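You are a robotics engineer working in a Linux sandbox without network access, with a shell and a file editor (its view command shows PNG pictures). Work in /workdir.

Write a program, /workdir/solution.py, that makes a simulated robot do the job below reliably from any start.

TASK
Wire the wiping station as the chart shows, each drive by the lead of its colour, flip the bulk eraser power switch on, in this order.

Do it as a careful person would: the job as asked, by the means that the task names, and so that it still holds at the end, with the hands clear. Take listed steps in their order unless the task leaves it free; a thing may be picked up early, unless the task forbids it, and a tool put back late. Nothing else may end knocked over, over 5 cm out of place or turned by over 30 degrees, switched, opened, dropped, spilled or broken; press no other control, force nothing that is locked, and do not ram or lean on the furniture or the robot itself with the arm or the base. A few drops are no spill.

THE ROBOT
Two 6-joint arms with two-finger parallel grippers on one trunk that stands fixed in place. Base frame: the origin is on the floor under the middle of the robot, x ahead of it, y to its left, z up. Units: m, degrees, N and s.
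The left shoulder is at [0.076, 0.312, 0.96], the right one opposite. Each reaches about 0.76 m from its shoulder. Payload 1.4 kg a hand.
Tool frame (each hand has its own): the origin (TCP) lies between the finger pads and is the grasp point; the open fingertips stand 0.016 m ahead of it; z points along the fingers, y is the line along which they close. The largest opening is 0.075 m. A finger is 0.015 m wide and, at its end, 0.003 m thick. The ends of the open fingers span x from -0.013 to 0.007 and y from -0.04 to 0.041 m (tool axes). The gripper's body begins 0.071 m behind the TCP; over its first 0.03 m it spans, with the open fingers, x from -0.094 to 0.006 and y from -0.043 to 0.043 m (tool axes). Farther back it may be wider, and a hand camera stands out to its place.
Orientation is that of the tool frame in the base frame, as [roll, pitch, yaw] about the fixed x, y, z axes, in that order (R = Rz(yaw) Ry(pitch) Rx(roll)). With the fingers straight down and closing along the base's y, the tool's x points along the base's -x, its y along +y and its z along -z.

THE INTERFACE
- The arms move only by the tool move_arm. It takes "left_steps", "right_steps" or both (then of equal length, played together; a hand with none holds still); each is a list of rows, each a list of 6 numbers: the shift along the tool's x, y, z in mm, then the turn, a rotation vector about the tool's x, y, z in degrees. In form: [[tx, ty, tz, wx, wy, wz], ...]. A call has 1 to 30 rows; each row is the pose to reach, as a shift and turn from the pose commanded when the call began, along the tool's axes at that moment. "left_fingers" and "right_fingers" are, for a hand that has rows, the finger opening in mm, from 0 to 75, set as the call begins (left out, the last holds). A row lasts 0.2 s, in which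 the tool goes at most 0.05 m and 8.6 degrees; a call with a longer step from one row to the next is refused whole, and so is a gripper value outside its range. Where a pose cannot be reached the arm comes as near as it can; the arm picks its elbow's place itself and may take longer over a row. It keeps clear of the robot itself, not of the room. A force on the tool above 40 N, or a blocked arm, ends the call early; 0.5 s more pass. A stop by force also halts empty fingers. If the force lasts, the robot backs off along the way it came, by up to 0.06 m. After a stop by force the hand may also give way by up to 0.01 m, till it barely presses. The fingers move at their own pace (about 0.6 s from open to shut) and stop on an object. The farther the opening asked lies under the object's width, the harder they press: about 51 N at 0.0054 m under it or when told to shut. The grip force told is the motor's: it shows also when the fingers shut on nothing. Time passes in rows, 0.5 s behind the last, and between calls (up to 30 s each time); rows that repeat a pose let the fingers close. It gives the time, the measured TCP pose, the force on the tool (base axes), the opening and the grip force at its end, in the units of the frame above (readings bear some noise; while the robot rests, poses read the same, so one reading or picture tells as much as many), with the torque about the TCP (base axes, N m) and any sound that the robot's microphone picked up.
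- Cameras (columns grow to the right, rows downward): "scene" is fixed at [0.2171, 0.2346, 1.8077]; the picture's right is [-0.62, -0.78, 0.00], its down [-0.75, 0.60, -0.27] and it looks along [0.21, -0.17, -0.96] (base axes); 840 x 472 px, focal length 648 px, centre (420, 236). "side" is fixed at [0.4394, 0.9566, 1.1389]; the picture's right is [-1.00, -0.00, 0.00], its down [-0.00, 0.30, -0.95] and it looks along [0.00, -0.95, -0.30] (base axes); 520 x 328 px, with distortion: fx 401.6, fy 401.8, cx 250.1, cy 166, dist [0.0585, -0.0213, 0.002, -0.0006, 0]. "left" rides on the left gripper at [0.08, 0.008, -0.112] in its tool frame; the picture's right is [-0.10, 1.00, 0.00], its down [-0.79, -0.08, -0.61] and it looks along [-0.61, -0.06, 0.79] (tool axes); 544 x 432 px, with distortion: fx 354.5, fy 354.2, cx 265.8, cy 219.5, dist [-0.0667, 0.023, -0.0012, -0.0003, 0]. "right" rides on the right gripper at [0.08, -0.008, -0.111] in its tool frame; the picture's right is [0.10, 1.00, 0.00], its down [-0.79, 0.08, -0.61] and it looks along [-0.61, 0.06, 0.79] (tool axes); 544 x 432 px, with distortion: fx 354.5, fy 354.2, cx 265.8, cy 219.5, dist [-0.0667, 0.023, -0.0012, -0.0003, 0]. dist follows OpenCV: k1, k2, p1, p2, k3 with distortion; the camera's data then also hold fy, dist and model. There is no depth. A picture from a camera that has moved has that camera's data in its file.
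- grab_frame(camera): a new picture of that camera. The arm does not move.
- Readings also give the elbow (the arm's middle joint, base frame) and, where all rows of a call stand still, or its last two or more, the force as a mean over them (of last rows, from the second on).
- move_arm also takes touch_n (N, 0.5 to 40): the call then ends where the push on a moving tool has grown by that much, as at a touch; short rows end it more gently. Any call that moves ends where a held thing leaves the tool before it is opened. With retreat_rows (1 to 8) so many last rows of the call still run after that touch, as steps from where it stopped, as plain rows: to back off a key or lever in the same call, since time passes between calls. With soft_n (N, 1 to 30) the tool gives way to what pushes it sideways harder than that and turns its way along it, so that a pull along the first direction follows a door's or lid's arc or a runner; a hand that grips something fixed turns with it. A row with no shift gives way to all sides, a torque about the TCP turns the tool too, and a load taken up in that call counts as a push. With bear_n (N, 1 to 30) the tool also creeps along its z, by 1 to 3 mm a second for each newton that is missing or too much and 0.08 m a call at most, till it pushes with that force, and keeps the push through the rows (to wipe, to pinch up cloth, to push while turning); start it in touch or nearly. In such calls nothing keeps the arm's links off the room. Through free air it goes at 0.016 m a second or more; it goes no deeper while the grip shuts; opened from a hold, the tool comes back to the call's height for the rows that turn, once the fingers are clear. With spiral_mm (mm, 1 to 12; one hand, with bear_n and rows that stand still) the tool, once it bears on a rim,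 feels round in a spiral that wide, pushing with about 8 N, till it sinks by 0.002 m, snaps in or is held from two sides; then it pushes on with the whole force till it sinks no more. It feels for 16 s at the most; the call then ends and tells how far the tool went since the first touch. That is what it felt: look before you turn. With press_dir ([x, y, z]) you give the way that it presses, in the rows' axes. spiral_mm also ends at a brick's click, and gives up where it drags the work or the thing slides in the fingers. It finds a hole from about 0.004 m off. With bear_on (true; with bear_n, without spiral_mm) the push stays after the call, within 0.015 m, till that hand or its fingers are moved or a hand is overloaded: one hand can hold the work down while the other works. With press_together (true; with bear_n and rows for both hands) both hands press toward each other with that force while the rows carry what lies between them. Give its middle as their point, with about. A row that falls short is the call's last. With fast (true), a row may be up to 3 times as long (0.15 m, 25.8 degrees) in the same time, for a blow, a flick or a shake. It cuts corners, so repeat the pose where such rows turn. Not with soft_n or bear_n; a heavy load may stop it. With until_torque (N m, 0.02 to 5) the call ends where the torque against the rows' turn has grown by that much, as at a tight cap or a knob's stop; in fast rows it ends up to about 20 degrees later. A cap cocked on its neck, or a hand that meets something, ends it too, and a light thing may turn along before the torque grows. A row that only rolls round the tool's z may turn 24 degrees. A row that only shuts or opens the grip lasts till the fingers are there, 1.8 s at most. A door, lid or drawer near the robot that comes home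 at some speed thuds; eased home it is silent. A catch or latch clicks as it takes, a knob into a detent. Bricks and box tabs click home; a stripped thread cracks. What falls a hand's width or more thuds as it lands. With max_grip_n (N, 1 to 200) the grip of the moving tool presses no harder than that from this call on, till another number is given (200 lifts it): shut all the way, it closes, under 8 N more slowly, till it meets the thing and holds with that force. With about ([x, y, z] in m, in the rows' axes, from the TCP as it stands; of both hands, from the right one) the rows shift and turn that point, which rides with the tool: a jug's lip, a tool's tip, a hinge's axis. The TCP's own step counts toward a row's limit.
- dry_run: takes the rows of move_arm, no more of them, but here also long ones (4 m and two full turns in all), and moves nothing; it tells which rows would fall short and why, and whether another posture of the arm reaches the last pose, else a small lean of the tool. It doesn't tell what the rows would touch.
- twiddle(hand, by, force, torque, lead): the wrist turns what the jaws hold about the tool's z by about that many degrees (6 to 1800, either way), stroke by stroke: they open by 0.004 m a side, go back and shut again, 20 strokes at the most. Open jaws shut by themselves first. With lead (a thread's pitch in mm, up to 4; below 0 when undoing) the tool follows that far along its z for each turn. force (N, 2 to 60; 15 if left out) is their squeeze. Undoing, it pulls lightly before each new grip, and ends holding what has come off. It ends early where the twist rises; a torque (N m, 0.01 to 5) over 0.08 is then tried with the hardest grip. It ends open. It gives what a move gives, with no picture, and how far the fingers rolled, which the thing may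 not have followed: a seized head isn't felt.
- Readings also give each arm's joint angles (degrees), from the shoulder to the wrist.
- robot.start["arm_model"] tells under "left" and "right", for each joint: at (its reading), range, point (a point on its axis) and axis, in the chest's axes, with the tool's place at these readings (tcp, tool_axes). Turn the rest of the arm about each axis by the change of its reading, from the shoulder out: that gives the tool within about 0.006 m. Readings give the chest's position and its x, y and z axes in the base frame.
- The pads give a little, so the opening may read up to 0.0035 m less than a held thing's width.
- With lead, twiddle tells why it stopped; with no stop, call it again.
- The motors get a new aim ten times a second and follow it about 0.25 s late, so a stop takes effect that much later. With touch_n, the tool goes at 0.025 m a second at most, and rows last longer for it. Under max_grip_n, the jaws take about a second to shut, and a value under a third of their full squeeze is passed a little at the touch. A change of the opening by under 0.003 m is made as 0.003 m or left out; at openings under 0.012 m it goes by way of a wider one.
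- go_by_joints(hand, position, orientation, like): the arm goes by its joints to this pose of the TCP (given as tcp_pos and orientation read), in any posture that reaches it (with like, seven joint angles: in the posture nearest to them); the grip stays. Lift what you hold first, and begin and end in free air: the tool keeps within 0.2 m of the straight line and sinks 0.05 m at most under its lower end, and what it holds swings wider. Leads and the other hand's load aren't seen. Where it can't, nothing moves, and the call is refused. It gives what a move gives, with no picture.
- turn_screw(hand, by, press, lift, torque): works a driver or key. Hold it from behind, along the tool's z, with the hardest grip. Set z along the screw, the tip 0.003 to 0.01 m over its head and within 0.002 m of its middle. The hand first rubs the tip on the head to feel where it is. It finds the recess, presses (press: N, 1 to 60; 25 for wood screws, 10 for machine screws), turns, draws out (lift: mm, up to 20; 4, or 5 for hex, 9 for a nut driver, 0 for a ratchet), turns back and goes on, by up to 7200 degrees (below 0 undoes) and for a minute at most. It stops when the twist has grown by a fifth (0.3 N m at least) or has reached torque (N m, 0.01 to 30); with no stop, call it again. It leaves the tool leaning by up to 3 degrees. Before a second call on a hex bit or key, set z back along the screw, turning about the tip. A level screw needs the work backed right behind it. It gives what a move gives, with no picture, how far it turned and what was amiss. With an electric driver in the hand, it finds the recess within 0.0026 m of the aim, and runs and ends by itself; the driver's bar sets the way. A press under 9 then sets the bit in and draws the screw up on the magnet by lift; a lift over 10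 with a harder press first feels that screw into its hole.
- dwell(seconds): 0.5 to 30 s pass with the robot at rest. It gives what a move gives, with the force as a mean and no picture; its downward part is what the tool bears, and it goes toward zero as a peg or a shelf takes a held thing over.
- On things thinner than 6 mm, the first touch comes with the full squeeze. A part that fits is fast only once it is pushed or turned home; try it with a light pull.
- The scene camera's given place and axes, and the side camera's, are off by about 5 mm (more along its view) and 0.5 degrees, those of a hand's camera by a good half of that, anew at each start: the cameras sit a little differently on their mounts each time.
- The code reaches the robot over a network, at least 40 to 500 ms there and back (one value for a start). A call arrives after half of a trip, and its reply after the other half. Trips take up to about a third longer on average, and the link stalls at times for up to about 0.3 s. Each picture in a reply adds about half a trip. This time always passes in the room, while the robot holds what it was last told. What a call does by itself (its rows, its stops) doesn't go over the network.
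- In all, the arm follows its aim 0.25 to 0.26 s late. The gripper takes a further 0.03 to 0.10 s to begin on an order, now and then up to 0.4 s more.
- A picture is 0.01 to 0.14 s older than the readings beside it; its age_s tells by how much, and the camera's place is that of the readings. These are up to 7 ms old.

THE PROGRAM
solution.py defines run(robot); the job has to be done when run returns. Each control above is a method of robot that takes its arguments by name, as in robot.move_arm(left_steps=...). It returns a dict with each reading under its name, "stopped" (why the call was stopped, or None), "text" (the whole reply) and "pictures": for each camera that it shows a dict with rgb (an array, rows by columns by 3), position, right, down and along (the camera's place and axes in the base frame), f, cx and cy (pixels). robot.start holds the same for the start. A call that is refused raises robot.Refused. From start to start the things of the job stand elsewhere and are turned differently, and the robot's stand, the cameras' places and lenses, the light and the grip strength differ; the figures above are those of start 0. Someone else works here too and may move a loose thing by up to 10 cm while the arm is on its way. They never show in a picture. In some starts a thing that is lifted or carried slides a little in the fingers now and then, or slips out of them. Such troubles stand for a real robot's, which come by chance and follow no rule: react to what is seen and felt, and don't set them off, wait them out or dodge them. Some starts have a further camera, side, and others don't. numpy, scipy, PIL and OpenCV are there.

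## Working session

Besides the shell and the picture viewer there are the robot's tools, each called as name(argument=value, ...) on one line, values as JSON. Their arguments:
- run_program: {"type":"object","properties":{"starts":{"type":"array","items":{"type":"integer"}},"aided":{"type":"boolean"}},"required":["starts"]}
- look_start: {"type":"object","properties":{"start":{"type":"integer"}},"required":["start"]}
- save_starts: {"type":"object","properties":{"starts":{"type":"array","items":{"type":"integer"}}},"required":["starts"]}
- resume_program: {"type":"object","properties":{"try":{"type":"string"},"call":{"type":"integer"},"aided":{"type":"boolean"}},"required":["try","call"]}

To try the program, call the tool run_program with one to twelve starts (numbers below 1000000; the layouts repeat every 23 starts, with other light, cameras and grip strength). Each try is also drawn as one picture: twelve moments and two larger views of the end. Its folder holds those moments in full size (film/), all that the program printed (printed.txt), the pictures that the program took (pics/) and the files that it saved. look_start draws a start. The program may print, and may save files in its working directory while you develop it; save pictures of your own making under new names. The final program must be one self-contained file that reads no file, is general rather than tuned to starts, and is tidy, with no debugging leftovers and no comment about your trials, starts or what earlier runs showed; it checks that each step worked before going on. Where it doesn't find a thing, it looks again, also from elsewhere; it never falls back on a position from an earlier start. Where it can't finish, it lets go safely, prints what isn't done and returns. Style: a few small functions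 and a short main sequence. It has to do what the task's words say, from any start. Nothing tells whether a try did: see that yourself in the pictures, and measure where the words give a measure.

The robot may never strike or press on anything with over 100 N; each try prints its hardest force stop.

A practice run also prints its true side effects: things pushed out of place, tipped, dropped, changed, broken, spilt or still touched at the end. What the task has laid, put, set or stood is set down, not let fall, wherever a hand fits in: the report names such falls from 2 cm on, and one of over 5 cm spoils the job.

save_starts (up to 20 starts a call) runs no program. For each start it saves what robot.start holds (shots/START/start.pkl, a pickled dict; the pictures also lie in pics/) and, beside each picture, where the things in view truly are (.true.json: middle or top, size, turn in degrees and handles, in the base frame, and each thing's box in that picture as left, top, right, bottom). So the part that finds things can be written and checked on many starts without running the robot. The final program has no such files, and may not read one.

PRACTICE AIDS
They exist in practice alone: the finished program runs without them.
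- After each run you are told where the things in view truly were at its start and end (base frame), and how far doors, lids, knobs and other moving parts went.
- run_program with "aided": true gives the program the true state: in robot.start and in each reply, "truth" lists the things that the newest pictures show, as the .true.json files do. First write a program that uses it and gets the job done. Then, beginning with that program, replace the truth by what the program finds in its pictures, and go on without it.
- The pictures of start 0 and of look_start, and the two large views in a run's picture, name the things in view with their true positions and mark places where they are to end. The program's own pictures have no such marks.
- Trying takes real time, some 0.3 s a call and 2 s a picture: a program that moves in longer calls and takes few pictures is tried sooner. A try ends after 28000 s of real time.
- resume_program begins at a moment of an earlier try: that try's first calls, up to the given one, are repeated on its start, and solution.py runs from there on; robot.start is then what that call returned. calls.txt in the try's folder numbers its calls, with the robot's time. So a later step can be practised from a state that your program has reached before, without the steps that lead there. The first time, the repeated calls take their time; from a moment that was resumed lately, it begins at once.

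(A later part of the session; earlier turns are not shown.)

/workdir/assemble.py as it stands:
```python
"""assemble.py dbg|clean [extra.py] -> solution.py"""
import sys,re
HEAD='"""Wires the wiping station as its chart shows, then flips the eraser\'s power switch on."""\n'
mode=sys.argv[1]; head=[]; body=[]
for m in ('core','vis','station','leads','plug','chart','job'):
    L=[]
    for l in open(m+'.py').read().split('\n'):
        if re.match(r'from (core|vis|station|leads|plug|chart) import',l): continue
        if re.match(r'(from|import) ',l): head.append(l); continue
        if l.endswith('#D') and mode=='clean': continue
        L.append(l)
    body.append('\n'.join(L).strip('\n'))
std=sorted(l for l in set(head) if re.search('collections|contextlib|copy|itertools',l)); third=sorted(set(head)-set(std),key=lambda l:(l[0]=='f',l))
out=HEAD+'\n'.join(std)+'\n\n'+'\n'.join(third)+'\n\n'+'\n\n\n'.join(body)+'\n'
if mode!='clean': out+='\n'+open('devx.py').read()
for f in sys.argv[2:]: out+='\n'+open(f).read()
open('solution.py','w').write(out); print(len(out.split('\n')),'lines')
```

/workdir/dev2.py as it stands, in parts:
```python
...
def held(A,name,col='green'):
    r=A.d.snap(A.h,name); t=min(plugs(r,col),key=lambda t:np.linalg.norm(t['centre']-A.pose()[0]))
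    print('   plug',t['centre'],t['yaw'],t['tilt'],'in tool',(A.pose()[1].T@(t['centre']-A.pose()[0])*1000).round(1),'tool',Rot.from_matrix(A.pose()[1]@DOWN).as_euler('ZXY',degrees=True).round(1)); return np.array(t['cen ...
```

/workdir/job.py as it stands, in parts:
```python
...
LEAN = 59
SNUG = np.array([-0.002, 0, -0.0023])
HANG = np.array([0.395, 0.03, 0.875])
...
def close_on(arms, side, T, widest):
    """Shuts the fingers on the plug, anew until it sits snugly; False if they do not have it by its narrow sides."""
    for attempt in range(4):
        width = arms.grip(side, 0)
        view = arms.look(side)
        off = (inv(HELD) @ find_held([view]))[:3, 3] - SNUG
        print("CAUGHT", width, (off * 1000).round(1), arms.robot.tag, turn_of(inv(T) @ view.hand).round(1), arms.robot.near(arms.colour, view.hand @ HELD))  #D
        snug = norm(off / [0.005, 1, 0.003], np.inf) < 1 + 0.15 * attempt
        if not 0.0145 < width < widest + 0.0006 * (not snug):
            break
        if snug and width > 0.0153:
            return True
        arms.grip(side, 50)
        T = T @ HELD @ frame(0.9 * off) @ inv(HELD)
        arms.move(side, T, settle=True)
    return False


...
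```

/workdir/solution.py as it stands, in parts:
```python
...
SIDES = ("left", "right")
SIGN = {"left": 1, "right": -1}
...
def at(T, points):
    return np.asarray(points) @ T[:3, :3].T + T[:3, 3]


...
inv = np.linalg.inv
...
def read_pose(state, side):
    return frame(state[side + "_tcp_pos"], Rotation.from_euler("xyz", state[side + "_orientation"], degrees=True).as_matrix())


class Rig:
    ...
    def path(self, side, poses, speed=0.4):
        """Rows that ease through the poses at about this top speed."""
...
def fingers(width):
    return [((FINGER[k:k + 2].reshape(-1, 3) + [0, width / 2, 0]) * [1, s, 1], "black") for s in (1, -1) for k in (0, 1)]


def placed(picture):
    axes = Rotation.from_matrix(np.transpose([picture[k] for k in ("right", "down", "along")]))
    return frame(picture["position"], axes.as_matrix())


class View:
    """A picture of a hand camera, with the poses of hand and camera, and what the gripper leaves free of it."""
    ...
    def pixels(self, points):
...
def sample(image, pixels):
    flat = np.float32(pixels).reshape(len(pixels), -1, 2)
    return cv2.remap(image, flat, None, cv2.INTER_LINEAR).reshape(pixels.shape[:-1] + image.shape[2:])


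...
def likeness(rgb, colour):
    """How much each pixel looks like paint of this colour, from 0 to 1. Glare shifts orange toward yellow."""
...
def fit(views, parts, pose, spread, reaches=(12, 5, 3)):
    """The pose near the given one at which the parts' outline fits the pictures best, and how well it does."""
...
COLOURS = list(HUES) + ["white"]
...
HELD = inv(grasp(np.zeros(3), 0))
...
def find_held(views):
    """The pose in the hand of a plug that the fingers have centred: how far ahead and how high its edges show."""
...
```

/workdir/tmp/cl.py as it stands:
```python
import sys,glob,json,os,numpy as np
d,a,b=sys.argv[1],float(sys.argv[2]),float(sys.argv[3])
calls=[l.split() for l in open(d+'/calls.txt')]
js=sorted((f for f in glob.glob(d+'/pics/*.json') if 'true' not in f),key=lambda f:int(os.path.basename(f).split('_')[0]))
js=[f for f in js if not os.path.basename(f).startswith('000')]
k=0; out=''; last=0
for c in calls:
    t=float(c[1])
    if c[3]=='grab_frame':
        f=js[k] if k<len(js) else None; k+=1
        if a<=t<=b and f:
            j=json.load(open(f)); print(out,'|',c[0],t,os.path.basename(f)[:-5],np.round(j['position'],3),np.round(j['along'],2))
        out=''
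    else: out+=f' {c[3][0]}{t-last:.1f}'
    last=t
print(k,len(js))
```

View /workdir/tmp/z206b.png

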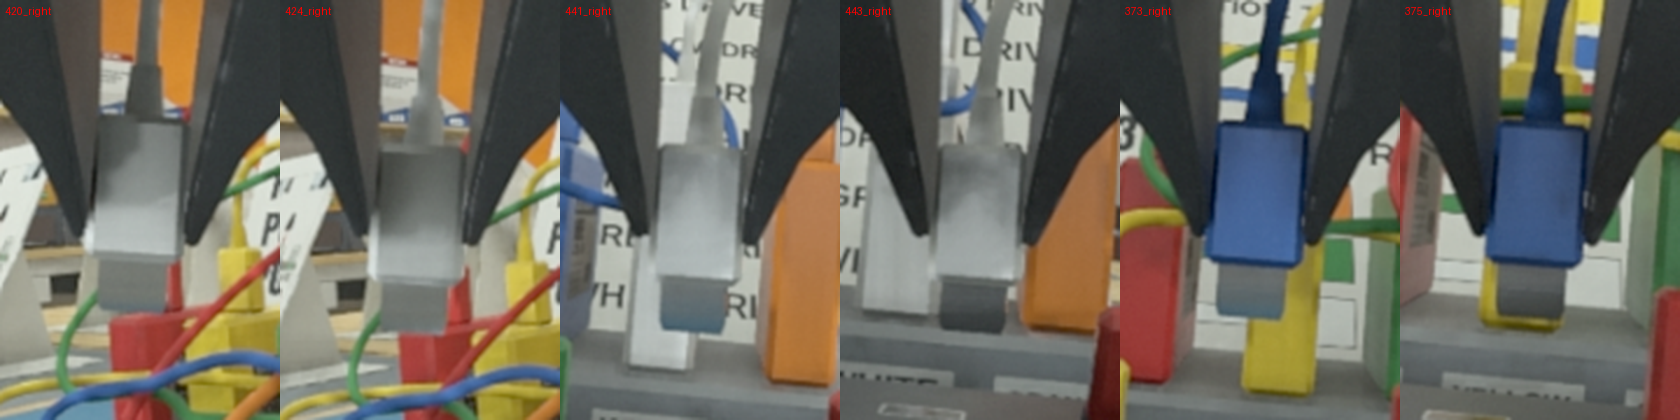

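```bash
cd /workdir; ls runs/037_start200/pics | head -4; ls runs/036_start48 | grep -E "close_on|enter" | head -8; cat > tmp/mkheld.py <<'EOF'
"""dataset: last catch view + following socket views, per held plug"""
import sys,glob,os,json,pickle; sys.path.insert(0,'/workdir')
from solution import *
from PIL import Image
from multiprocessing import Pool
cv2.setNumThreads(1)
st0=pickle.load(open('shots/0/start.pkl','rb')); TOLD={s:inv(read_pose(st0,s))@placed(st0['pictures'][s]) for s in SIDES}
def load(f):
    p=json.load(open(f[:-4]+'.json')); p['rgb']=np.asarray(Image.open(f).convert('RGB')); return p
def one(d):
    fs=sorted(glob.glob(d+'/pics/*_left.png')+glob.glob(d+'/pics/*_right.png'),key=lambda f:int(os.path.basename(f).split('_')[0]))
    sd=lambda f:'left' if 'left' in f else 'right'
    if os.path.exists(d+'/rec.pkl'):
        st=pickle.load(open(d+'/rec.pkl','rb'))[2]; told={s:inv(read_pose(st,s))@placed(st['pictures'][s]) for s in SIDES}; first={s:st['pictures'][s] for s in SIDES}
    else:
        told=TOLD; first={s:load([f for f in fs if sd(f)==s][0 if os.path.basename(fs[0]).startswith('000') else 1]) for s in SIDES}
    mount={}
    for s in SIDES:
        p=first[s]; hand=placed(p)@inv(told[s]); v=View(p,hand,told[s]); v.free[330:]=0
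        mount[s]=inv(fit([v],fingers(.075),hand,[0.003,0.003,0.004]+[0.3]*3,(25,8,3))[0])@placed(p)
    J=[(f,json.load(open(f[:-4]+'.json'))) for f in fs]; out=[]; last={}
    for k,(f,j) in enumerate(J):
        s=sd(f); a=j['along']; z=j['position'][2]
        if z<.93 and abs(a[2])<.45 and .25<SIGN[s]*-a[1] and j['position'][0]<.37 and z>.845: last[s]=f
        elif s in last and a[0]>.9 and z<.91 and k+2<len(J) and sd(J[k+1][0])==s==sd(J[k+2][0]):
            pics=[load(g) for g in (last.pop(s),f,J[k+1][0],J[k+2][0])]
            for p in pics: p['rgb']=p['rgb'].copy()
            out.append(dict(run=d[5:],name=os.path.basename(f)[:-4],side=s,end='hub' if z<.85 else 'drive',pics=pics,mount=mount[s]))
    return out,{s:np.round((told[s]-TOLD[s])[:3,3]*1000,1).tolist() for s in SIDES}
if __name__=='__main__':
    D=sorted(glob.glob('runs/036_*')+glob.glob('runs/037_*'))
    with Pool(2) as P: R=P.map(one,D)
    print([len(r[0]) for r in R],R[0][1],R[5][1])
    pickle.dump(sum((r[0] for r in R),[]),open('/tmp/held.pkl','wb'))
EOF
time python3 tmp/mkheld.py
cat > tmp/evheld.py <<'EOF'
import sys,pickle; sys.path.insert(0,'/workdir')
from solution import *
D=pickle.load(open('/tmp/held.pkl','rb'))
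def views(d): return [View(p,placed(p)@inv(d['mount']),d['mount'],.016) for p in d['pics']]
def off(T): return ((inv(HELD)@T)[:3,3]*1000)[[0,2]]
def colour(d,T):
    v=views(d)[1]; px=v.pixels(at(v.hand@T,[[-.004,0,0],[-.004,0,-.005]]))[None]
    return max(COLOURS,key=lambda c:sample(likeness(v.rgb,c),px).mean()+.3*(c!='white')-.3*(c!='white')*(sample(likeness(v.rgb,c),px).mean()<.2))
if __name__=='__main__':
    R=[]
    for d in D:
        V=views(d); ref=find_held(V[1:]); R.append((d['run'],d['name'],d['end'],colour(d,ref),off(ref),off(find_held(V[:1])),off(find_held(V[:2])),off(find_held(V[1:2]))))
    pickle.dump(R,open('/tmp/heldres.pkl','wb'))
    for c in COLOURS:
        e=np.array([r[5][0]-r[4][0] for r in R if r[3]==c]); print(c,len(e),'catch-ref x pct',np.percentile(e,[0,5,50,95,100]).round(1))
    for r in R:
        if r[4][0]>4.5 or abs(r[5][0]-r[4][0])>4.5: print(*r[:4],'ref',r[4].round(1),'catch',r[5].round(1),'catch+1',r[6].round(1),'one',r[7].round(1))
EOF
time python3 tmp/evheld.py
```

```text
000_left.json
000_left.png
000_right.json
000_right.png
p049_rclose_on.pkl
p053_rclose_on.pkl
p063_lclose_on.pkl
p066_lenter.pkl
p068_lenter.pkl
p080_renter.pkl
p082_renter.pkl
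p135_rclose_on.pkl
[10, 11, 12, 11, 12, 12, 11, 11, 11, 12, 10, 12, 11, 11, 12, 11, 11, 11, 9, 12, 12, 10, 11, 12] {'left': [-0.3, -0.4, -0.2], 'right': [0.1, -1.7, 0.1]} {'left': [0.4, 0.0, -0.3], 'right': [-1.3, 1.0, -0.2]}
red 38 catch-ref x pct [-2. -1.  0.  2.  2.]
orange 47 catch-ref x pct [-7.  -3.1  0.   1.  10. ]
yellow 47 catch-ref x pct [-4.  -2.7  0.   1.   1. ]
green 47 catch-ref x pct [-2. -1.  0.  1.  5.]
blue 41 catch-ref x pct [-3. -1.  0.  1.  2.]
white 48 catch-ref x pct [-14.   -6.6  -1.    1.    5. ]
036_start116 415_left drive white ref [-4.  -2.6] catch [ 1. -2.] catch+1 [-5.  -2.9] one [-0.  -3.5]
036_start120 363_right hub white ref [ 5.  -2.3] catch [ 1.  -2.9] catch+1 [ 3.  -2.6] one [ 5.  -2.3]
037_start202 365_right hub white ref [ 6.  -4.7] catch [ 1. -5.] catch+1 [ 2.  -4.7] one [-3.  -3.5]
037_start202 497_left hub orange ref [-2.   0.4] catch [8.  1.9] catch+1 [-1.   0.4] one [-2.   0.4]
037_start204 291_left drive white ref [6.  1.3] catch [-3.   0.4] catch+1 [-2.   0.4] one [-1.   0.4]
037_start206 441_right hub white ref [ 8. -5.] catch [-6.  -3.5] catch+1 [-5.  -3.5] one [ 9. -5.]
037_start207 188_right hub green ref [-3.  -0.8] catch [ 2.  -1.4] catch+1 [-3.  -1.1] one [-3.  -1.1]
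037_start207 433_left hub orange ref [ 4. -2.] catch [-1.  -2.6] catch+1 [ 4. -2.] one [ 5. -2.]
037_start208 369_left drive white ref [6.  1.6] catch [1.  0.4] catch+1 [1.  0.4] one [6.  1.6]
037_start209 379_right hub white ref [5.  2.2] catch [-2.   0.7] catch+1 [-3.   0.7] one [4.  2.2]
037_start209 513_left hub orange ref [ 2.  -2.3] catch [-5.  -3.2] catch+1 [-4.  -3.2] one [-6.  -2.9]
037_start211 305_right drive white ref [ 6.  -0.8] catch [ 0.  -1.7] catch+1 [ 0.  -1.7] one [ 1. -2.]
real	0m16.102s
user	0m19.725s
sys	0m6.872s

real	4m1.001s
user	3m56.080s
sys	0m20.624s
```

```bash
cd /workdir; sed -i 's/^SNUG = np.array(\[-0.002, 0, -0.0023\])/SNUG = np.array([-0.004, 0, -0.0023])/; s/snug = norm(off \/ \[0.005, 1, 0.003\], np.inf)/snug = norm(off \/ [0.0065, 1, 0.003], np.inf)/' job.py
python3 assemble.py clean; cp solution.py old/solution_clean3.py; diff old/solution_clean2.py solution.py
cat > tmp/watch.py <<'EOF'
class Stop(BaseException):
    pass


class Watch:
    """Test wrapper: passes every call on unchanged, notes sounds and stops, and cuts the try at a time limit."""

    def __init__(self, robot):
        self.r, self.start, self.Refused, self.t, self.events = robot, robot.start, robot.Refused, 0, []

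    def __getattr__(self, name):
        def call(**k):
            if self.t > 1150:
                raise Stop
            r = getattr(self.r, name)(**k)
            if name != "grab_frame":
                self.t = r["t"]
                if r.get("heard") or r.get("stopped"):
                    self.events.append(f"{self.t:.0f}:{r.get('heard') or ''}{'/STOP' if r.get('stopped') else ''}")
            return r
        return call


job_run = run


def run(robot):
    watch = Watch(robot)
    try:
        job_run(watch)
    except Stop:
        print("CUT AT THE TEST'S TIME LIMIT")
    print("snaps", sum("snap" in e for e in watch.events), "clicks", sum("click" in e for e in watch.events), " ".join(watch.events))
EOF
python3 assemble.py clean tmp/watch.py; timeout 100 python3 tmp/fake.py 4 0 1 2>&1 | grep -v -E "LOW SLACK|BIG TURN" | tail -4
```

```text
1320 lines
648c648
< SNUG = np.array([-0.002, 0, -0.0023])
---
> SNUG = np.array([-0.004, 0, -0.0023])
996c996
<         snug = norm(off / [0.005, 1, 0.003], np.inf) < 1 + 0.15 * attempt
---
>         snug = norm(off / [0.0065, 1, 0.003], np.inf) < 1 + 0.15 * attempt
1354 lines
Not done: all leads are wired, but the switch is still off.
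snaps 12 clicks 0 95:snap 114:snap 227:snap 247:snap 340:snap 358:snap 473:snap 493:snap 576:snap 596:snap 680:snap 699:snap
t 784.4999999999978 calls 361 pics 153
```

run_program(starts=[212,213,214,215,216,217,218,219,220,221,222,223], aided=false)

```text
start 212: the program ran to its end; ended at 950 s after 431 calls; force stops 0; side effects: none; picture: runs/040_start212/film.png
truly, at the start (base frame, m): red drive lead middle [0.634, 0.377, 0.743]; red drive plug middle [0.621, 0.272, 0.745], turned -173.0 degrees; red drive plug middle [0.671, 0.278, 0.745], turned -173.0 degrees; yellow drive lead middle [0.418, 0.391, 0.743]; yellow drive plug middle [0.368, 0.298, 0.745], turned 165.0 degrees; yellow drive plug middle [0.416, 0.286, 0.745], turned 165.0 degrees; green drive lead middle [0.501, 0.372, 0.743]; green drive plug middle [0.475, 0.269, 0.745], turned 179.0 degrees; green drive plug middle [0.525, 0.269, 0.745], turned 179.0 degrees; blue drive lead middle [0.6, -0.276, 0.743]; blue drive plug middle [0.572, -0.174, 0.745], turned 2.0 degrees; blue drive plug middle [0.622, -0.173, 0.745], turned 2.0 degrees; white drive lead middle [0.403, -0.28, 0.743]; white drive plug middle [0.392, -0.175, 0.745], turned -8.0 degrees; white drive plug middle [0.442, -0.181, 0.745], turned -8.0 degrees; orange drive lead middle [0.521, -0.275, 0.743]
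truly, at the end (base frame, m): red drive lead middle [0.548, 0.097, 0.885]; red drive plug middle [0.561, 0.165, 0.857], turned 98.0 degrees; red drive plug middle [0.466, 0.086, 0.781], turned 90.0 degrees; yellow drive lead middle [0.544, 0.1, 0.855]; yellow drive plug middle [0.566, 0.122, 0.857], turned 97.0 degrees; yellow drive plug middle [0.464, 0.162, 0.781], turned 90.0 degrees; green drive lead middle [0.563, 0.015, 0.873]; green drive plug middle [0.572, 0.079, 0.857], turned 96.0 degrees; green drive plug middle [0.469, 0.01, 0.781], turned 91.0 degrees; blue drive lead middle [0.521, 0.028, 0.851]; blue drive plug middle [0.465, 0.124, 0.781], turned 92.0 degrees; blue drive plug middle [0.577, 0.035, 0.857], turned 96.0 degrees; white drive lead middle [0.567, -0.058, 0.835]; white drive plug middle [0.471, -0.027, 0.781], turned 91.0 degrees; white drive plug middle [0.583, -0.009, 0.857], turned 95.0 degrees; orange drive lead middle [0.553, 0.025, 0.886]
snaps 12 clicks 1 134:snap 156:snap 294:snap 316:snap 443:snap 465:snap 608:snap 630:snap 751:snap 778:snap 884:snap 920:snap 941:click

start 213: the program ran to its end; ended at 1099 s after 524 calls; force stops 0; side effects: none; picture: runs/040_start213/film.png
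truly, at the start (base frame, m): red drive lead middle [0.655, 0.339, 0.743]; red drive plug middle [0.641, 0.235, 0.745], turned -174.0 degrees; red drive plug middle [0.691, 0.24, 0.745], turned -174.0 degrees; yellow drive lead middle [0.398, 0.319, 0.743]; yellow drive plug middle [0.369, 0.217, 0.745], turned 178.0 degrees; yellow drive plug middle [0.419, 0.215, 0.745], turned 178.0 degrees; green drive lead middle [0.491, 0.382, 0.743]; green drive plug middle [0.501, 0.277, 0.745], turned -161.0 degrees; green drive plug middle [0.548, 0.294, 0.745], turned -161.0 degrees; blue drive lead middle [0.637, -0.227, 0.743]; blue drive plug middle [0.639, -0.122, 0.745], turned -15.0 degrees; blue drive plug middle [0.687, -0.134, 0.745], turned -15.0 degrees; white drive lead middle [0.398, -0.263, 0.743]; white drive plug middle [0.392, -0.158, 0.745], turned -11.0 degrees; white drive plug middle [0.441, -0.167, 0.745], turned -11.0 degrees; orange drive lead middle [0.486, -0.271, 0.743]
truly, at the end (base frame, m): red drive lead middle [0.547, 0.092, 0.882]; red drive plug middle [0.565, 0.164, 0.857], turned 97.0 degrees; red drive plug middle [0.461, 0.077, 0.781], turned 89.0 degrees; yellow drive lead middle [0.541, 0.091, 0.857]; yellow drive plug middle [0.571, 0.119, 0.857], turned 97.0 degrees; yellow drive plug middle [0.461, 0.153, 0.781], turned 88.0 degrees; green drive lead middle [0.56, 0.008, 0.87]; green drive plug middle [0.576, 0.076, 0.857], turned 97.0 degrees; green drive plug middle [0.461, 0.001, 0.781], turned 88.0 degrees; blue drive lead middle [0.523, 0.022, 0.85]; blue drive plug middle [0.461, 0.115, 0.781], turned 90.0 degrees; blue drive plug middle [0.582, 0.033, 0.857], turned 96.0 degrees; white drive lead middle [0.563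, -0.065, 0.839]; white drive plug middle [0.462, -0.037, 0.781], turned 89.0 degrees; white drive plug middle [0.587, -0.011, 0.857], turned 96.0 degrees; orange drive lead middle [0.553, 0.021, 0.882]
snaps 12 clicks 1 160:snap 196:snap 367:snap 389:snap 541:snap 571:snap 693:snap 714:snap 874:snap 899:snap 1034:snap 1069:snap 1090:click

start 214: the program ran to its end; ended at 1050 s after 484 calls; force stops 0; side effects: none; picture: runs/040_start214/film.png
truly, at the start (base frame, m): red drive lead middle [0.629, 0.344, 0.743]; red drive plug middle [0.574, 0.253, 0.745], turned 163.0 degrees; red drive plug middle [0.622, 0.238, 0.745], turned 163.0 degrees; yellow drive lead middle [0.354, 0.38, 0.743]; yellow drive plug middle [0.365, 0.275, 0.745], turned -160.0 degrees; yellow drive plug middle [0.412, 0.292, 0.745], turned -160.0 degrees; green drive lead middle [0.473, 0.394, 0.743]; green drive plug middle [0.453, 0.29, 0.745], turned -177.0 degrees; green drive plug middle [0.503, 0.292, 0.745], turned -177.0 degrees; blue drive lead middle [0.56, -0.248, 0.743]; blue drive plug middle [0.579, -0.144, 0.745], turned -24.0 degrees; blue drive plug middle [0.624, -0.165, 0.745], turned -25.0 degrees; white drive lead middle [0.386, -0.269, 0.743]; white drive plug middle [0.358, -0.168, 0.745], turned 1.0 degrees; white drive plug middle [0.408, -0.166, 0.745], turned 1.0 degrees; orange drive lead middle [0.517, -0.284, 0.744]
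truly, at the end (base frame, m): red drive lead middle [0.531, 0.081, 0.885]; red drive plug middle [0.554, 0.151, 0.857], turned 90.0 degrees; red drive plug middle [0.446, 0.068, 0.781], turned 93.0 degrees; yellow drive lead middle [0.519, 0.083, 0.865]; yellow drive plug middle [0.441, 0.143, 0.781], turned -88.0 degrees; yellow drive plug middle [0.554, 0.107, 0.857], turned -90.0 degrees; green drive lead middle [0.543, -0.002, 0.872]; green drive plug middle [0.554, 0.063, 0.857], turned 90.0 degrees; green drive plug middle [0.452, -0.008, 0.781], turned 92.0 degrees; blue drive lead middle [0.503, 0.01, 0.847]; blue drive plug middle [0.444, 0.106, 0.781], turned 93.0 degrees; blue drive plug middle [0.554, 0.019, 0.857], turned 89.0 degrees; white drive lead middle [0.546, -0.078, 0.84]; white drive plug middle [0.455, -0.046, 0.781], turned 94.0 degrees; white drive plug middle [0.554, -0.025, 0.857], turned 89.0 degrees; orange drive lead middle [0.513, -0.063, 0.831]
snaps 12 clicks 1 153:snap 175:snap 317:snap 339:snap 482:snap 514:snap 668:snap 692:snap 838:snap 861:snap 994:snap 1021:snap 1041:click

start 215: the program ran to its end; ended at 973 s after 476 calls; force stops 0; side effects: none; picture: runs/040_start215/film.png
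truly, at the start (base frame, m): red drive lead middle [0.612, 0.388, 0.743]; red drive plug middle [0.59, 0.284, 0.745], turned -178.0 degrees; red drive plug middle [0.64, 0.286, 0.745], turned -178.0 degrees; yellow drive lead middle [0.372, 0.386, 0.743]; yellow drive plug middle [0.391, 0.283, 0.745], turned -156.0 degrees; yellow drive plug middle [0.436, 0.303, 0.745], turned -156.0 degrees; green drive lead middle [0.485, 0.353, 0.743]; green drive plug middle [0.49, 0.247, 0.745], turned -164.0 degrees; green drive plug middle [0.538, 0.261, 0.745], turned -164.0 degrees; blue drive lead middle [0.637, -0.307, 0.743]; blue drive plug middle [0.579, -0.219, 0.745], turned 19.0 degrees; blue drive plug middle [0.626, -0.202, 0.745], turned 19.0 degrees; white drive lead middle [0.408, -0.256, 0.744]; white drive plug middle [0.379, -0.155, 0.745], turned 7.0 degrees; white drive plug middle [0.415, -0.153, 0.745], turned 8.0 degrees; orange drive lead middle [0.466, -0.243, 0.744]
truly, at the end (base frame, m): red drive lead middle [0.556, 0.1, 0.886]; red drive plug middle [0.568, 0.17, 0.857], turned 97.0 degrees; red drive plug middle [0.475, 0.081, 0.781], turned 90.0 degrees; yellow drive lead middle [0.551, 0.1, 0.865]; yellow drive plug middle [0.573, 0.126, 0.857], turned 96.0 degrees; yellow drive plug middle [0.473, 0.157, 0.781], turned 89.0 degrees; green drive lead middle [0.572, 0.019, 0.871]; green drive plug middle [0.579, 0.082, 0.857], turned 97.0 degrees; green drive plug middle [0.477, 0.005, 0.781], turned 90.0 degrees; blue drive lead middle [0.54, 0.029, 0.847]; blue drive plug middle [0.474, 0.119, 0.781], turned 91.0 degrees; blue drive plug middle [0.584, 0.039, 0.857], turned 95.0 degrees; white drive lead middle [0.576, -0.056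, 0.841]; white drive plug middle [0.478, -0.033, 0.781], turned 90.0 degrees; white drive plug middle [0.59, -0.003, 0.858], turned 97.0 degrees; orange drive lead middle [0.562, 0.023, 0.888]
snaps 12 clicks 1 180:snap 210:snap 326:snap 346:snap 455:snap 475:snap 580:snap 601:snap 700:snap 716:snap 927:snap 947:snap 966:click

start 216: the program ran to its end; ended at 1015 s after 460 calls; force stops 0; side effects: none; picture: runs/040_start216/film.png
truly, at the start (base frame, m): red drive lead middle [0.594, 0.37, 0.743]; red drive plug middle [0.573, 0.267, 0.745], turned -178.0 degrees; red drive plug middle [0.623, 0.269, 0.745], turned -178.0 degrees; yellow drive lead middle [0.38, 0.331, 0.743]; yellow drive plug middle [0.381, 0.225, 0.745], turned -166.0 degrees; yellow drive plug middle [0.43, 0.237, 0.745], turned -166.0 degrees; green drive lead middle [0.51, 0.383, 0.743]; green drive plug middle [0.476, 0.283, 0.745], turned 174.0 degrees; green drive plug middle [0.525, 0.278, 0.745], turned 174.0 degrees; blue drive lead middle [0.599, -0.249, 0.743]; blue drive plug middle [0.612, -0.145, 0.745], turned -21.0 degrees; blue drive plug middle [0.659, -0.162, 0.745], turned -21.0 degrees; white drive lead middle [0.371, -0.237, 0.743]; white drive plug middle [0.348, -0.134, 0.745], turned -1.0 degrees; white drive plug middle [0.398, -0.135, 0.745], turned -1.0 degrees; orange drive lead middle [0.485, -0.278, 0.743]
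truly, at the end (base frame, m): red drive lead middle [0.555, 0.103, 0.88]; red drive plug middle [0.582, 0.168, 0.857], turned 94.0 degrees; red drive plug middle [0.463, 0.093, 0.781], turned 93.0 degrees; yellow drive lead middle [0.545, 0.102, 0.852]; yellow drive plug middle [0.585, 0.123, 0.857], turned 95.0 degrees; yellow drive plug middle [0.457, 0.169, 0.781], turned 93.0 degrees; green drive lead middle [0.568, 0.017, 0.868]; green drive plug middle [0.589, 0.081, 0.857], turned 93.0 degrees; green drive plug middle [0.469, 0.018, 0.781], turned 93.0 degrees; blue drive lead middle [0.531, 0.042, 0.849]; blue drive plug middle [0.592, 0.037, 0.857], turned 93.0 degrees; white drive lead middle [0.558, -0.067, 0.859]; white drive plug middle [0.596, -0.007, 0.857], turned -86.0 degrees; white drive plug middle [0.472, -0.02, 0.781], turned -85.0 degrees; orange drive lead middle [0.563, 0.031, 0.883]; orange drive plug middle [0.6, -0.051, 0.857], turned 96.0 degrees
snaps 12 clicks 1 145:snap 182:snap 323:snap 345:snap 464:snap 491:snap 612:snap 635:snap 763:snap 800:snap 961:snap 985:snap 1006:click

start 217: the program ran to its end; ended at 1024 s after 501 calls; force stops 0; side effects: none; picture: runs/040_start217/film.png
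truly, at the start (base frame, m): red drive lead middle [0.604, 0.366, 0.743]; red drive plug middle [0.582, 0.263, 0.745], turned -179.0 degrees; red drive plug middle [0.632, 0.264, 0.745], turned -179.0 degrees; yellow drive lead middle [0.35, 0.296, 0.743]; yellow drive plug middle [0.34, 0.191, 0.745], turned -172.0 degrees; yellow drive plug middle [0.389, 0.198, 0.745], turned -172.0 degrees; green drive lead middle [0.403, 0.382, 0.743]; green drive plug middle [0.4, 0.277, 0.745], turned -168.0 degrees; green drive plug middle [0.449, 0.287, 0.745], turned -168.0 degrees; blue drive lead middle [0.612, -0.275, 0.743]; blue drive plug middle [0.619, -0.17, 0.745], turned -17.0 degrees; blue drive plug middle [0.667, -0.185, 0.745], turned -17.0 degrees; white drive lead middle [0.352, -0.228, 0.743]; white drive plug middle [0.366, -0.124, 0.745], turned -22.0 degrees; white drive plug middle [0.412, -0.142, 0.745], turned -22.0 degrees; orange drive lead middle [0.539, -0.233, 0.743]
truly, at the end (base frame, m): red drive lead middle [0.547, 0.113, 0.885]; red drive plug middle [0.566, 0.178, 0.857], turned 92.0 degrees; red drive plug middle [0.464, 0.106, 0.781], turned 90.0 degrees; yellow drive lead middle [0.544, 0.202, 0.849]; yellow drive plug middle [0.462, 0.182, 0.781], turned -90.0 degrees; yellow drive plug middle [0.568, 0.134, 0.857], turned -89.0 degrees; green drive lead middle [0.557, 0.027, 0.873]; green drive plug middle [0.467, 0.03, 0.781], turned -90.0 degrees; green drive plug middle [0.57, 0.09, 0.857], turned -88.0 degrees; blue drive lead middle [0.515, 0.045, 0.851]; blue drive plug middle [0.463, 0.144, 0.781], turned 91.0 degrees; blue drive plug middle [0.572, 0.046, 0.857], turned 90.0 degrees; white drive lead middle [0.562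, -0.044, 0.837]; white drive plug middle [0.574, 0.002, 0.857], turned -89.0 degrees; white drive plug middle [0.468, -0.008, 0.781], turned -89.0 degrees; orange drive lead middle [0.549, 0.041, 0.888]
snaps 12 clicks 1 141:snap 162:snap 288:snap 327:snap 477:snap 497:snap 656:snap 684:snap 846:snap 866:snap 975:snap 996:snap 1017:click

start 218: the program ran to its end; ended at 1058 s after 504 calls; force stops 0; side effects: none; picture: runs/040_start218/film.png
truly, at the start (base frame, m): red drive lead middle [0.686, 0.324, 0.743]; red drive plug middle [0.607, 0.254, 0.745], turned 145.0 degrees; red drive plug middle [0.648, 0.226, 0.745], turned 145.0 degrees; yellow drive lead middle [0.422, 0.319, 0.743]; yellow drive plug middle [0.352, 0.24, 0.745], turned 152.0 degrees; yellow drive plug middle [0.396, 0.217, 0.745], turned 152.0 degrees; green drive lead middle [0.532, 0.337, 0.743]; green drive plug middle [0.508, 0.234, 0.745], turned -180.0 degrees; green drive plug middle [0.558, 0.234, 0.745], turned -180.0 degrees; blue drive lead middle [0.599, -0.313, 0.743]; blue drive plug middle [0.583, -0.215, 0.746], turned -7.0 degrees; blue drive plug middle [0.621, -0.208, 0.745], turned 0.0 degrees; white drive lead middle [0.371, -0.287, 0.743]; white drive plug middle [0.377, -0.182, 0.745], turned -17.0 degrees; white drive plug middle [0.425, -0.197, 0.745], turned -17.0 degrees; orange drive lead middle [0.543, -0.294, 0.744]
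truly, at the end (base frame, m): red drive lead middle [0.525, 0.074, 0.879]; red drive plug middle [0.553, 0.141, 0.857], turned 93.0 degrees; red drive plug middle [0.434, 0.07, 0.781], turned 96.0 degrees; yellow drive lead middle [0.511, 0.079, 0.855]; yellow drive plug middle [0.556, 0.098, 0.857], turned 92.0 degrees; yellow drive plug middle [0.424, 0.145, 0.781], turned 96.0 degrees; green drive lead middle [0.54, -0.007, 0.871]; green drive plug middle [0.558, 0.054, 0.857], turned 92.0 degrees; green drive plug middle [0.444, -0.005, 0.781], turned 96.0 degrees; blue drive lead middle [0.498, 0.013, 0.846]; blue drive plug middle [0.429, 0.108, 0.781], turned 97.0 degrees; blue drive plug middle [0.561, 0.011, 0.857], turned 92.0 degrees; white drive lead middle [0.546, -0.078, 0.834]; white drive plug middle [0.449, -0.043, 0.781], turned 97.0 degrees; white drive plug middle [0.563, -0.033, 0.857], turned 92.0 degrees; orange drive lead middle [0.506, -0.066, 0.84]
snaps 12 clicks 1 158:snap 179:snap 358:snap 383:snap 483:snap 504:snap 654:snap 676:snap 829:snap 873:snap 1008:snap 1030:snap 1050:click

start 219: the program ran to its end; ended at 1135 s after 494 calls; force stops 1, the hardest at 40 N; side effects: none; picture: runs/040_start219/film.png
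truly, at the start (base frame, m): red drive lead middle [0.616, 0.366, 0.743]; red drive plug middle [0.59, 0.263, 0.745], turned 180.0 degrees; red drive plug middle [0.64, 0.263, 0.745], turned 180.0 degrees; yellow drive lead middle [0.378, 0.337, 0.743]; yellow drive plug middle [0.382, 0.232, 0.745], turned -164.0 degrees; yellow drive plug middle [0.43, 0.246, 0.745], turned -164.0 degrees; green drive lead middle [0.467, 0.341, 0.743]; green drive plug middle [0.481, 0.236, 0.745], turned -159.0 degrees; green drive plug middle [0.527, 0.254, 0.745], turned -159.0 degrees; blue drive lead middle [0.605, -0.224, 0.743]; blue drive plug middle [0.573, -0.123, 0.745], turned 4.0 degrees; blue drive plug middle [0.623, -0.12, 0.745], turned 4.0 degrees; white drive lead middle [0.367, -0.234, 0.743]; white drive plug middle [0.37, -0.128, 0.745], turned -15.0 degrees; white drive plug middle [0.418, -0.142, 0.745], turned -15.0 degrees; orange drive lead middle [0.495, -0.258, 0.743]
truly, at the end (base frame, m): red drive lead middle [0.556, 0.101, 0.888]; red drive plug middle [0.568, 0.172, 0.857], turned 95.0 degrees; red drive plug middle [0.476, 0.079, 0.781], turned 88.0 degrees; yellow drive lead middle [0.551, 0.1, 0.868]; yellow drive plug middle [0.572, 0.129, 0.857], turned 93.0 degrees; yellow drive plug middle [0.476, 0.155, 0.781], turned 88.0 degrees; green drive lead middle [0.568, 0.016, 0.876]; green drive plug middle [0.575, 0.085, 0.857], turned 95.0 degrees; green drive plug middle [0.476, 0.003, 0.781], turned 88.0 degrees; blue drive lead middle [0.531, 0.024, 0.857]; blue drive plug middle [0.477, 0.117, 0.781], turned 90.0 degrees; blue drive plug middle [0.579, 0.041, 0.857], turned 93.0 degrees; white drive lead middle [0.571, -0.059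, 0.841]; white drive plug middle [0.582, -0.003, 0.857], turned -87.0 degrees; white drive plug middle [0.476, -0.035, 0.781], turned -92.0 degrees; orange drive lead middle [0.559, 0.029, 0.886]
snaps 12 clicks 1 55:/STOP 183:snap 216:snap 373:snap 405:snap 556:snap 584:snap 725:snap 753:snap 894:snap 916:snap 1060:snap 1104:snap 1120:click

start 220: the program ran to its end; ended at 989 s after 471 calls; force stops 0; side effects: none; picture: runs/040_start220/film.png
truly, at the start (base frame, m): red drive lead middle [0.577, 0.35, 0.743]; red drive plug middle [0.565, 0.245, 0.745], turned -173.0 degrees; red drive plug middle [0.614, 0.251, 0.745], turned -173.0 degrees; yellow drive lead middle [0.403, 0.363, 0.743]; yellow drive plug middle [0.36, 0.267, 0.745], turned 170.0 degrees; yellow drive plug middle [0.409, 0.258, 0.745], turned 170.0 degrees; green drive lead middle [0.49, 0.392, 0.743]; green drive plug middle [0.47, 0.289, 0.745], turned -177.0 degrees; green drive plug middle [0.52, 0.291, 0.745], turned -177.0 degrees; blue drive lead middle [0.48, -0.346, 0.744]; blue drive plug middle [0.448, -0.245, 0.745], turned 5.0 degrees; blue drive plug middle [0.497, -0.242, 0.746], turned 3.0 degrees; white drive lead middle [0.356, -0.211, 0.743]; white drive plug middle [0.372, -0.107, 0.745], turned -23.0 degrees; white drive plug middle [0.418, -0.127, 0.745], turned -23.0 degrees; orange drive lead middle [0.499, -0.248, 0.743]
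truly, at the end (base frame, m): red drive lead middle [0.552, 0.111, 0.882]; red drive plug middle [0.586, 0.175, 0.857], turned 87.0 degrees; red drive plug middle [0.458, 0.107, 0.781], turned 88.0 degrees; yellow drive lead middle [0.54, 0.113, 0.856]; yellow drive plug middle [0.584, 0.131, 0.857], turned 86.0 degrees; yellow drive plug middle [0.458, 0.183, 0.781], turned 88.0 degrees; green drive lead middle [0.555, 0.023, 0.87]; green drive plug middle [0.582, 0.087, 0.857], turned 87.0 degrees; green drive plug middle [0.458, 0.031, 0.781], turned 88.0 degrees; blue drive lead middle [0.517, 0.046, 0.846]; blue drive plug middle [0.458, 0.145, 0.781], turned 89.0 degrees; blue drive plug middle [0.58, 0.043, 0.857], turned 86.0 degrees; white drive lead middle [0.552, -0.048, 0.836]; white drive plug middle [0.578, -0.001, 0.857], turned -94.0 degrees; white drive plug middle [0.458, -0.006, 0.781], turned -91.0 degrees; orange drive lead middle [0.541, 0.036, 0.893]
snaps 12 clicks 1 138:snap 158:snap 270:snap 300:snap 419:snap 440:snap 593:snap 614:snap 773:snap 803:snap 940:snap 961:snap 981:click

start 221: the program ran to its end; ended at 1078 s after 516 calls; force stops 0; side effects: none; picture: runs/040_start221/film.png
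truly, at the start (base frame, m): red drive lead middle [0.649, 0.357, 0.743]; red drive plug middle [0.637, 0.252, 0.745], turned -173.0 degrees; red drive plug middle [0.686, 0.259, 0.745], turned -173.0 degrees; yellow drive lead middle [0.444, 0.364, 0.743]; yellow drive plug middle [0.378, 0.281, 0.745], turned 155.0 degrees; yellow drive plug middle [0.423, 0.26, 0.745], turned 155.0 degrees; green drive lead middle [0.538, 0.381, 0.743]; green drive plug middle [0.488, 0.288, 0.745], turned 165.0 degrees; green drive plug middle [0.536, 0.275, 0.745], turned 165.0 degrees; blue drive lead middle [0.594, -0.305, 0.743]; blue drive plug middle [0.565, -0.203, 0.745], turned 2.0 degrees; blue drive plug middle [0.615, -0.201, 0.745], turned 2.0 degrees; white drive lead middle [0.326, -0.275, 0.742]; white drive plug middle [0.355, -0.173, 0.745], turned -29.0 degrees; white drive plug middle [0.398, -0.198, 0.745], turned -29.0 degrees; orange drive lead middle [0.533, -0.229, 0.743]
truly, at the end (base frame, m): red drive lead middle [0.522, 0.151, 0.881]; red drive plug middle [0.552, 0.216, 0.857], turned 74.0 degrees; red drive plug middle [0.443, 0.173, 0.781], turned 77.0 degrees; yellow drive lead middle [0.511, 0.161, 0.855]; yellow drive plug middle [0.54, 0.174, 0.857], turned 73.0 degrees; yellow drive plug middle [0.457, 0.248, 0.781], turned 77.0 degrees; green drive lead middle [0.515, 0.061, 0.853]; green drive plug middle [0.529, 0.13, 0.858], turned 74.0 degrees; green drive plug middle [0.429, 0.098, 0.781], turned 79.0 degrees; blue drive lead middle [0.491, 0.018, 0.848]; blue drive plug middle [0.375, 0.044, 0.782], turned 77.0 degrees; blue drive plug middle [0.517, 0.09, 0.858], turned 74.0 degrees; white drive lead middle [0.499, 0.007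, 0.837]; white drive plug middle [0.505, 0.045, 0.858], turned -106.0 degrees; white drive plug middle [0.422, 0.061, 0.781], turned -102.0 degrees; orange drive lead middle [0.51, 0.082, 0.881]
Not done: the leads blue are not wired, and the switch is still off.
snaps 11 clicks 0 142:snap 164:snap 273:snap 300:snap 412:snap 438:snap 563:snap 595:snap 746:snap 768:snap 924:snap

start 222: the program ran to its end; ended at 960 s after 459 calls; force stops 0; side effects: none; picture: runs/040_start222/film.png
truly, at the start (base frame, m): red drive lead middle [0.651, 0.306, 0.743]; red drive plug middle [0.688, 0.207, 0.745], turned -146.0 degrees; red drive plug middle [0.729, 0.235, 0.745], turned -146.0 degrees; yellow drive lead middle [0.35, 0.355, 0.743]; yellow drive plug middle [0.35, 0.249, 0.745], turned -167.0 degrees; yellow drive plug middle [0.398, 0.261, 0.745], turned -167.0 degrees; green drive lead middle [0.432, 0.321, 0.743]; green drive plug middle [0.458, 0.219, 0.745], turned -152.0 degrees; green drive plug middle [0.502, 0.242, 0.745], turned -152.0 degrees; blue drive lead middle [0.63, -0.263, 0.743]; blue drive plug middle [0.621, -0.158, 0.745], turned -9.0 degrees; blue drive plug middle [0.67, -0.166, 0.745], turned -9.0 degrees; white drive lead middle [0.37, -0.282, 0.743]; white drive plug middle [0.359, -0.177, 0.745], turned -8.0 degrees; white drive plug middle [0.408, -0.184, 0.745], turned -8.0 degrees; orange drive lead middle [0.496, -0.249, 0.743]
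truly, at the end (base frame, m): red drive lead middle [0.539, 0.101, 0.891]; red drive plug middle [0.564, 0.172, 0.857], turned 88.0 degrees; red drive plug middle [0.458, 0.068, 0.781], turned 92.0 degrees; yellow drive lead middle [0.533, 0.098, 0.865]; yellow drive plug middle [0.453, 0.144, 0.781], turned -88.0 degrees; yellow drive plug middle [0.562, 0.128, 0.857], turned -93.0 degrees; green drive lead middle [0.552, 0.013, 0.871]; green drive plug middle [0.463, -0.008, 0.781], turned -88.0 degrees; green drive plug middle [0.561, 0.084, 0.857], turned -92.0 degrees; blue drive lead middle [0.507, 0.019, 0.858]; blue drive plug middle [0.455, 0.105, 0.781], turned 94.0 degrees; blue drive plug middle [0.559, 0.041, 0.857], turned 87.0 degrees; white drive lead middle [0.56, -0.059, 0.835]; white drive plug middle [0.466, -0.045, 0.781], turned 94.0 degrees; white drive plug middle [0.557, -0.004, 0.857], turned 87.0 degrees; orange drive lead middle [0.521, -0.059, 0.841]
snaps 12 clicks 1 134:snap 155:snap 257:snap 301:snap 459:snap 483:snap 620:snap 645:snap 757:snap 781:snap 907:snap 932:snap 952:click

start 223: the program ran to its end; ended at 848 s after 413 calls; force stops 0; side effects: none; picture: runs/040_start223/film.png
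truly, at the start (base frame, m): red drive lead middle [0.657, 0.371, 0.743]; red drive plug middle [0.627, 0.27, 0.745], turned 177.0 degrees; red drive plug middle [0.677, 0.267, 0.745], turned 177.0 degrees; yellow drive lead middle [0.376, 0.383, 0.743]; yellow drive plug middle [0.39, 0.278, 0.745], turned -159.0 degrees; yellow drive plug middle [0.437, 0.297, 0.745], turned -159.0 degrees; green drive lead middle [0.552, 0.363, 0.743]; green drive plug middle [0.504, 0.269, 0.745], turned 166.0 degrees; green drive plug middle [0.552, 0.258, 0.745], turned 166.0 degrees; blue drive lead middle [0.565, -0.283, 0.743]; blue drive plug middle [0.587, -0.179, 0.745], turned -25.0 degrees; blue drive plug middle [0.632, -0.201, 0.745], turned -25.0 degrees; white drive lead middle [0.428, -0.295, 0.743]; white drive plug middle [0.384, -0.199, 0.745], turned 11.0 degrees; white drive plug middle [0.433, -0.19, 0.745], turned 11.0 degrees; orange drive lead middle [0.53, -0.303, 0.744]
truly, at the end (base frame, m): red drive lead middle [0.548, 0.097, 0.879]; red drive plug middle [0.569, 0.17, 0.858], turned 99.0 degrees; red drive plug middle [0.456, 0.083, 0.781], turned 95.0 degrees; yellow drive lead middle [0.54, 0.102, 0.859]; yellow drive plug middle [0.576, 0.127, 0.857], turned 99.0 degrees; yellow drive plug middle [0.448, 0.158, 0.781], turned 94.0 degrees; green drive lead middle [0.565, 0.016, 0.867]; green drive plug middle [0.583, 0.084, 0.857], turned 98.0 degrees; green drive plug middle [0.464, 0.008, 0.781], turned 94.0 degrees; blue drive lead middle [0.525, 0.031, 0.85]; blue drive plug middle [0.452, 0.121, 0.781], turned 96.0 degrees; blue drive plug middle [0.59, 0.041, 0.857], turned 98.0 degrees; white drive lead middle [0.573, -0.055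, 0.838]; white drive plug middle [0.469, -0.03, 0.781], turned 95.0 degrees; white drive plug middle [0.597, -0.003, 0.857], turned 98.0 degrees; orange drive lead middle [0.558, 0.03, 0.882]
snaps 12 clicks 1 152:snap 177:snap 282:snap 303:snap 416:snap 436:snap 545:snap 576:snap 676:snap 700:snap 799:snap 820:snap 840:click
```

```bash
cd /workdir; cp old/solution_clean3.py solution.py; md5sum solution.py; for d in runs/039_*; do echo $d $(tail -1 $d/calls.txt); cut -c1-260 $d/printed.txt; done
```

```text
b228a4a567f194baca3efef6bd563a6e  solution.py
runs/039_*tail: cannot open 'runs/039_*/calls.txt' for reading: No such file or directory
cut: 'runs/039_*/printed.txt': No such file or directory
```

```bash
cd /workdir; md5sum solution.py old/solution_clean3.py; echo "--- tried file vs final:"; diff runs/040_start212/solution.py solution.py | cut -c1-120 | head -50; echo; python3 tmp/cl.py runs/040_start221 880 1100 | cut -c1-190; tail -8 runs/040_start221/calls.txt; ls runs/040_start221/film
```

```text
b228a4a567f194baca3efef6bd563a6e  solution.py
b228a4a567f194baca3efef6bd563a6e  old/solution_clean3.py
--- tried file vs final:
1320,1353d1319
< 
< class Stop(BaseException):
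<     pass
< 
< 
< class Watch:
<     """Test wrapper: passes every call on unchanged, notes sounds and stops, and cuts the try at a time limit."""
< 
<     def __init__(self, robot):
<         self.r, self.start, self.Refused, self.t, self.events = robot, robot.start, robot.Refused, 0, []
< 
<     def __getattr__(self, name):
<         def call(**k):
<             if self.t > 1150:
<                 raise Stop
<             r = getattr(self.r, name)(**k)
<             if name != "grab_frame":
<                 self.t = r["t"]
<                 if r.get("heard") or r.get("stopped"):
<                     self.events.append(f"{self.t:.0f}:{r.get('heard') or ''}{'/STOP' if r.get('stopped') else ''}")
<             return r
<         return call
< 
< 
< job_run = run
< 
< 
< def run(robot):
<     watch = Watch(robot)
<     try:
<         job_run(watch)
<     except Stop:
<         print("CUT AT THE TEST'S TIME LIMIT")
<     print("snaps", sum("snap" in e for e in watch.events), "clicks", sum("click" in e for e in watch.events), " ".join

 m10.6 m1.1 | 396 880.4 447_right [ 0.288 -0.087  0.856] [0.65 0.75 0.11]
 m1.5 m3.1 m1.4 | 400 886.5 451_right [ 0.292 -0.079  0.855] [0.65 0.75 0.11]
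 m2.8 m1.2 | 403 890.6 454_left [0.385 0.029 0.888] [1.   0.05 0.05]
 m1.4 | 405 892.2 456_left [0.434 0.036 0.874] [0.99 0.09 0.07]
 m4.4 | 407 896.8 459_left [0.439 0.034 0.857] [1.   0.08 0.06]
 m4.6 | 409 901.6 461_left [0.442 0.029 0.856] [0.99 0.07 0.07]
 m4.6 | 411 906.4 463_left [0.441 0.031 0.854] [0.99 0.08 0.08]
 m4.6 | 413 911.2 465_left [0.442 0.033 0.855] [0.99 0.08 0.07]
 m4.6 | 415 916.0 467_left [0.441 0.032 0.854] [0.99 0.08 0.08]
 m4.4 | 417 920.5 469_left [0.433 0.029 0.848] [0.99 0.09 0.08]
 m3.2 m1.4 m3.2 m2.3 m1.3 | 423 932.1 475_right [0.273 0.098 0.825] [1.   0.06 0.08]
 m1.6 | 425 933.9 477_right [0.307 0.095 0.811] [0.99 0.07 0.08]
 m2.6 m1.0 | 428 937.6 480_right [0.282 0.099 0.816] [0.99 0.07 0.08]
 m1.6 | 430 939.5 482_right [0.315 0.1   0.808] [0.99 0.07 0.07]
 m2.6 m1.1 | 433 943.4 485_right [0.287 0.097 0.819] [0.99 0.04 0.09]
 m1.6 | 435 945.2 488_right [0.32  0.097 0.808] [1.   0.05 0.08]
 m2.6 m2.3 m2.3 m1.1 | 440 953.8 493_left [0.372 0.029 0.878] [1.   0.05 0.04]
 m1.3 | 442 955.4 495_left [0.395 0.025 0.872] [0.99 0.06 0.08]
 m3.7 m1.1 m1.0 m3.1 m2.0 m2.3 m1.2 | 450 970.0 503_left [0.383 0.03  0.871] [0.99 0.08 0.07]
 m1.3 | 452 971.5 505_left [0.393 0.03  0.866] [1.   0.06 0.06]
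 m3.7 m1.7 m0.9 m3.1 m2.2 m2.4 m1.1 | 460 986.8 513_left [0.385 0.03  0.871] [0.99 0.09 0.07]
 m1.3 | 462 988.3 515_left [0.398 0.029 0.862] [0.99 0.08 0.08]
 m3.8 m1.3 m0.9 m3.1 m1.9 m2.3 m1.1 | 470 1002.9 524_left [0.387 0.03  0.872] [0.99 0.08 0.07]
 m1.4 | 472 1004.5 526_left [0.4   0.027 0.861] [0.99 0.08 0.08]
 m3.7 m1.2 m0.9 m3.1 m1.1 m1.1 m4.2 m1.1 m2.7 m2.3 | 483 1026.1 537_left [0.246 0.059 1.038] [ 0.83 -0.07 -0.55]
 m1.9 | 485 1028.1 539_left [0.246 0.059 1.038] [ 0.83 -0.07 -0.55]
 m2.7 m2.9 | 488 1033.9 542_right [ 0.484 -0.375  1.047] [-0.04  0.53 -0.84]
 m1.4 | 490 1035.5 544_right [ 0.485 -0.375  1.047] [-0.05  0.53 -0.84]
 m3.1 m2.9 | 493 1041.7 547_left [0.493 0.457 1.052] [-0.08 -0.5  -0.86]
 m1.4 | 495 1043.3 549_left [0.494 0.457 1.052] [-0.09 -0.5  -0.86]
 m3.3 m3.0 | 498 1049.8 552_right [ 0.416 -0.228  1.051] [-0.06  0.52 -0.85]
 m1.4 | 500 1051.4 555_right [ 0.416 -0.229  1.051] [-0.05  0.53 -0.85]
 m3.1 m2.9 | 503 1057.6 558_left [0.424 0.308 1.052] [-0.09 -0.49 -0.87]
 m1.4 | 505 1059.2 560_left [0.425 0.308 1.052] [-0.09 -0.49 -0.87]
 m3.0 m3.0 | 508 1065.4 563_right [ 0.508 -0.295  1.051] [-0.04  0.53 -0.85]
 m1.4 | 510 1067.0 565_right [ 0.508 -0.295  1.051] [-0.04  0.53 -0.85]
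 m3.0 m2.9 | 513 1073.2 568_left [0.515 0.378 1.051] [-0.09 -0.5  -0.86]
 m1.4 | 515 1074.8 570_left [0.516 0.378 1.052] [-0.09 -0.5  -0.86]
161 161
509 1066.8 s move_arm
510 1067.0 s grab_frame
511 1070.0 s move_arm
512 1072.9 s move_arm
513 1073.2 s grab_frame
514 1074.6 s move_arm
515 1074.8 s grab_frame
516 1077.8 s move_arm
00_0s.png
01_35s.png
02_77s.png
03_124s.png
04_179s.png
05_265s.png
06_332s.png
07_467s.png
08_648s.png
09_801s.png
10_945s.png
11_1078s.png
```

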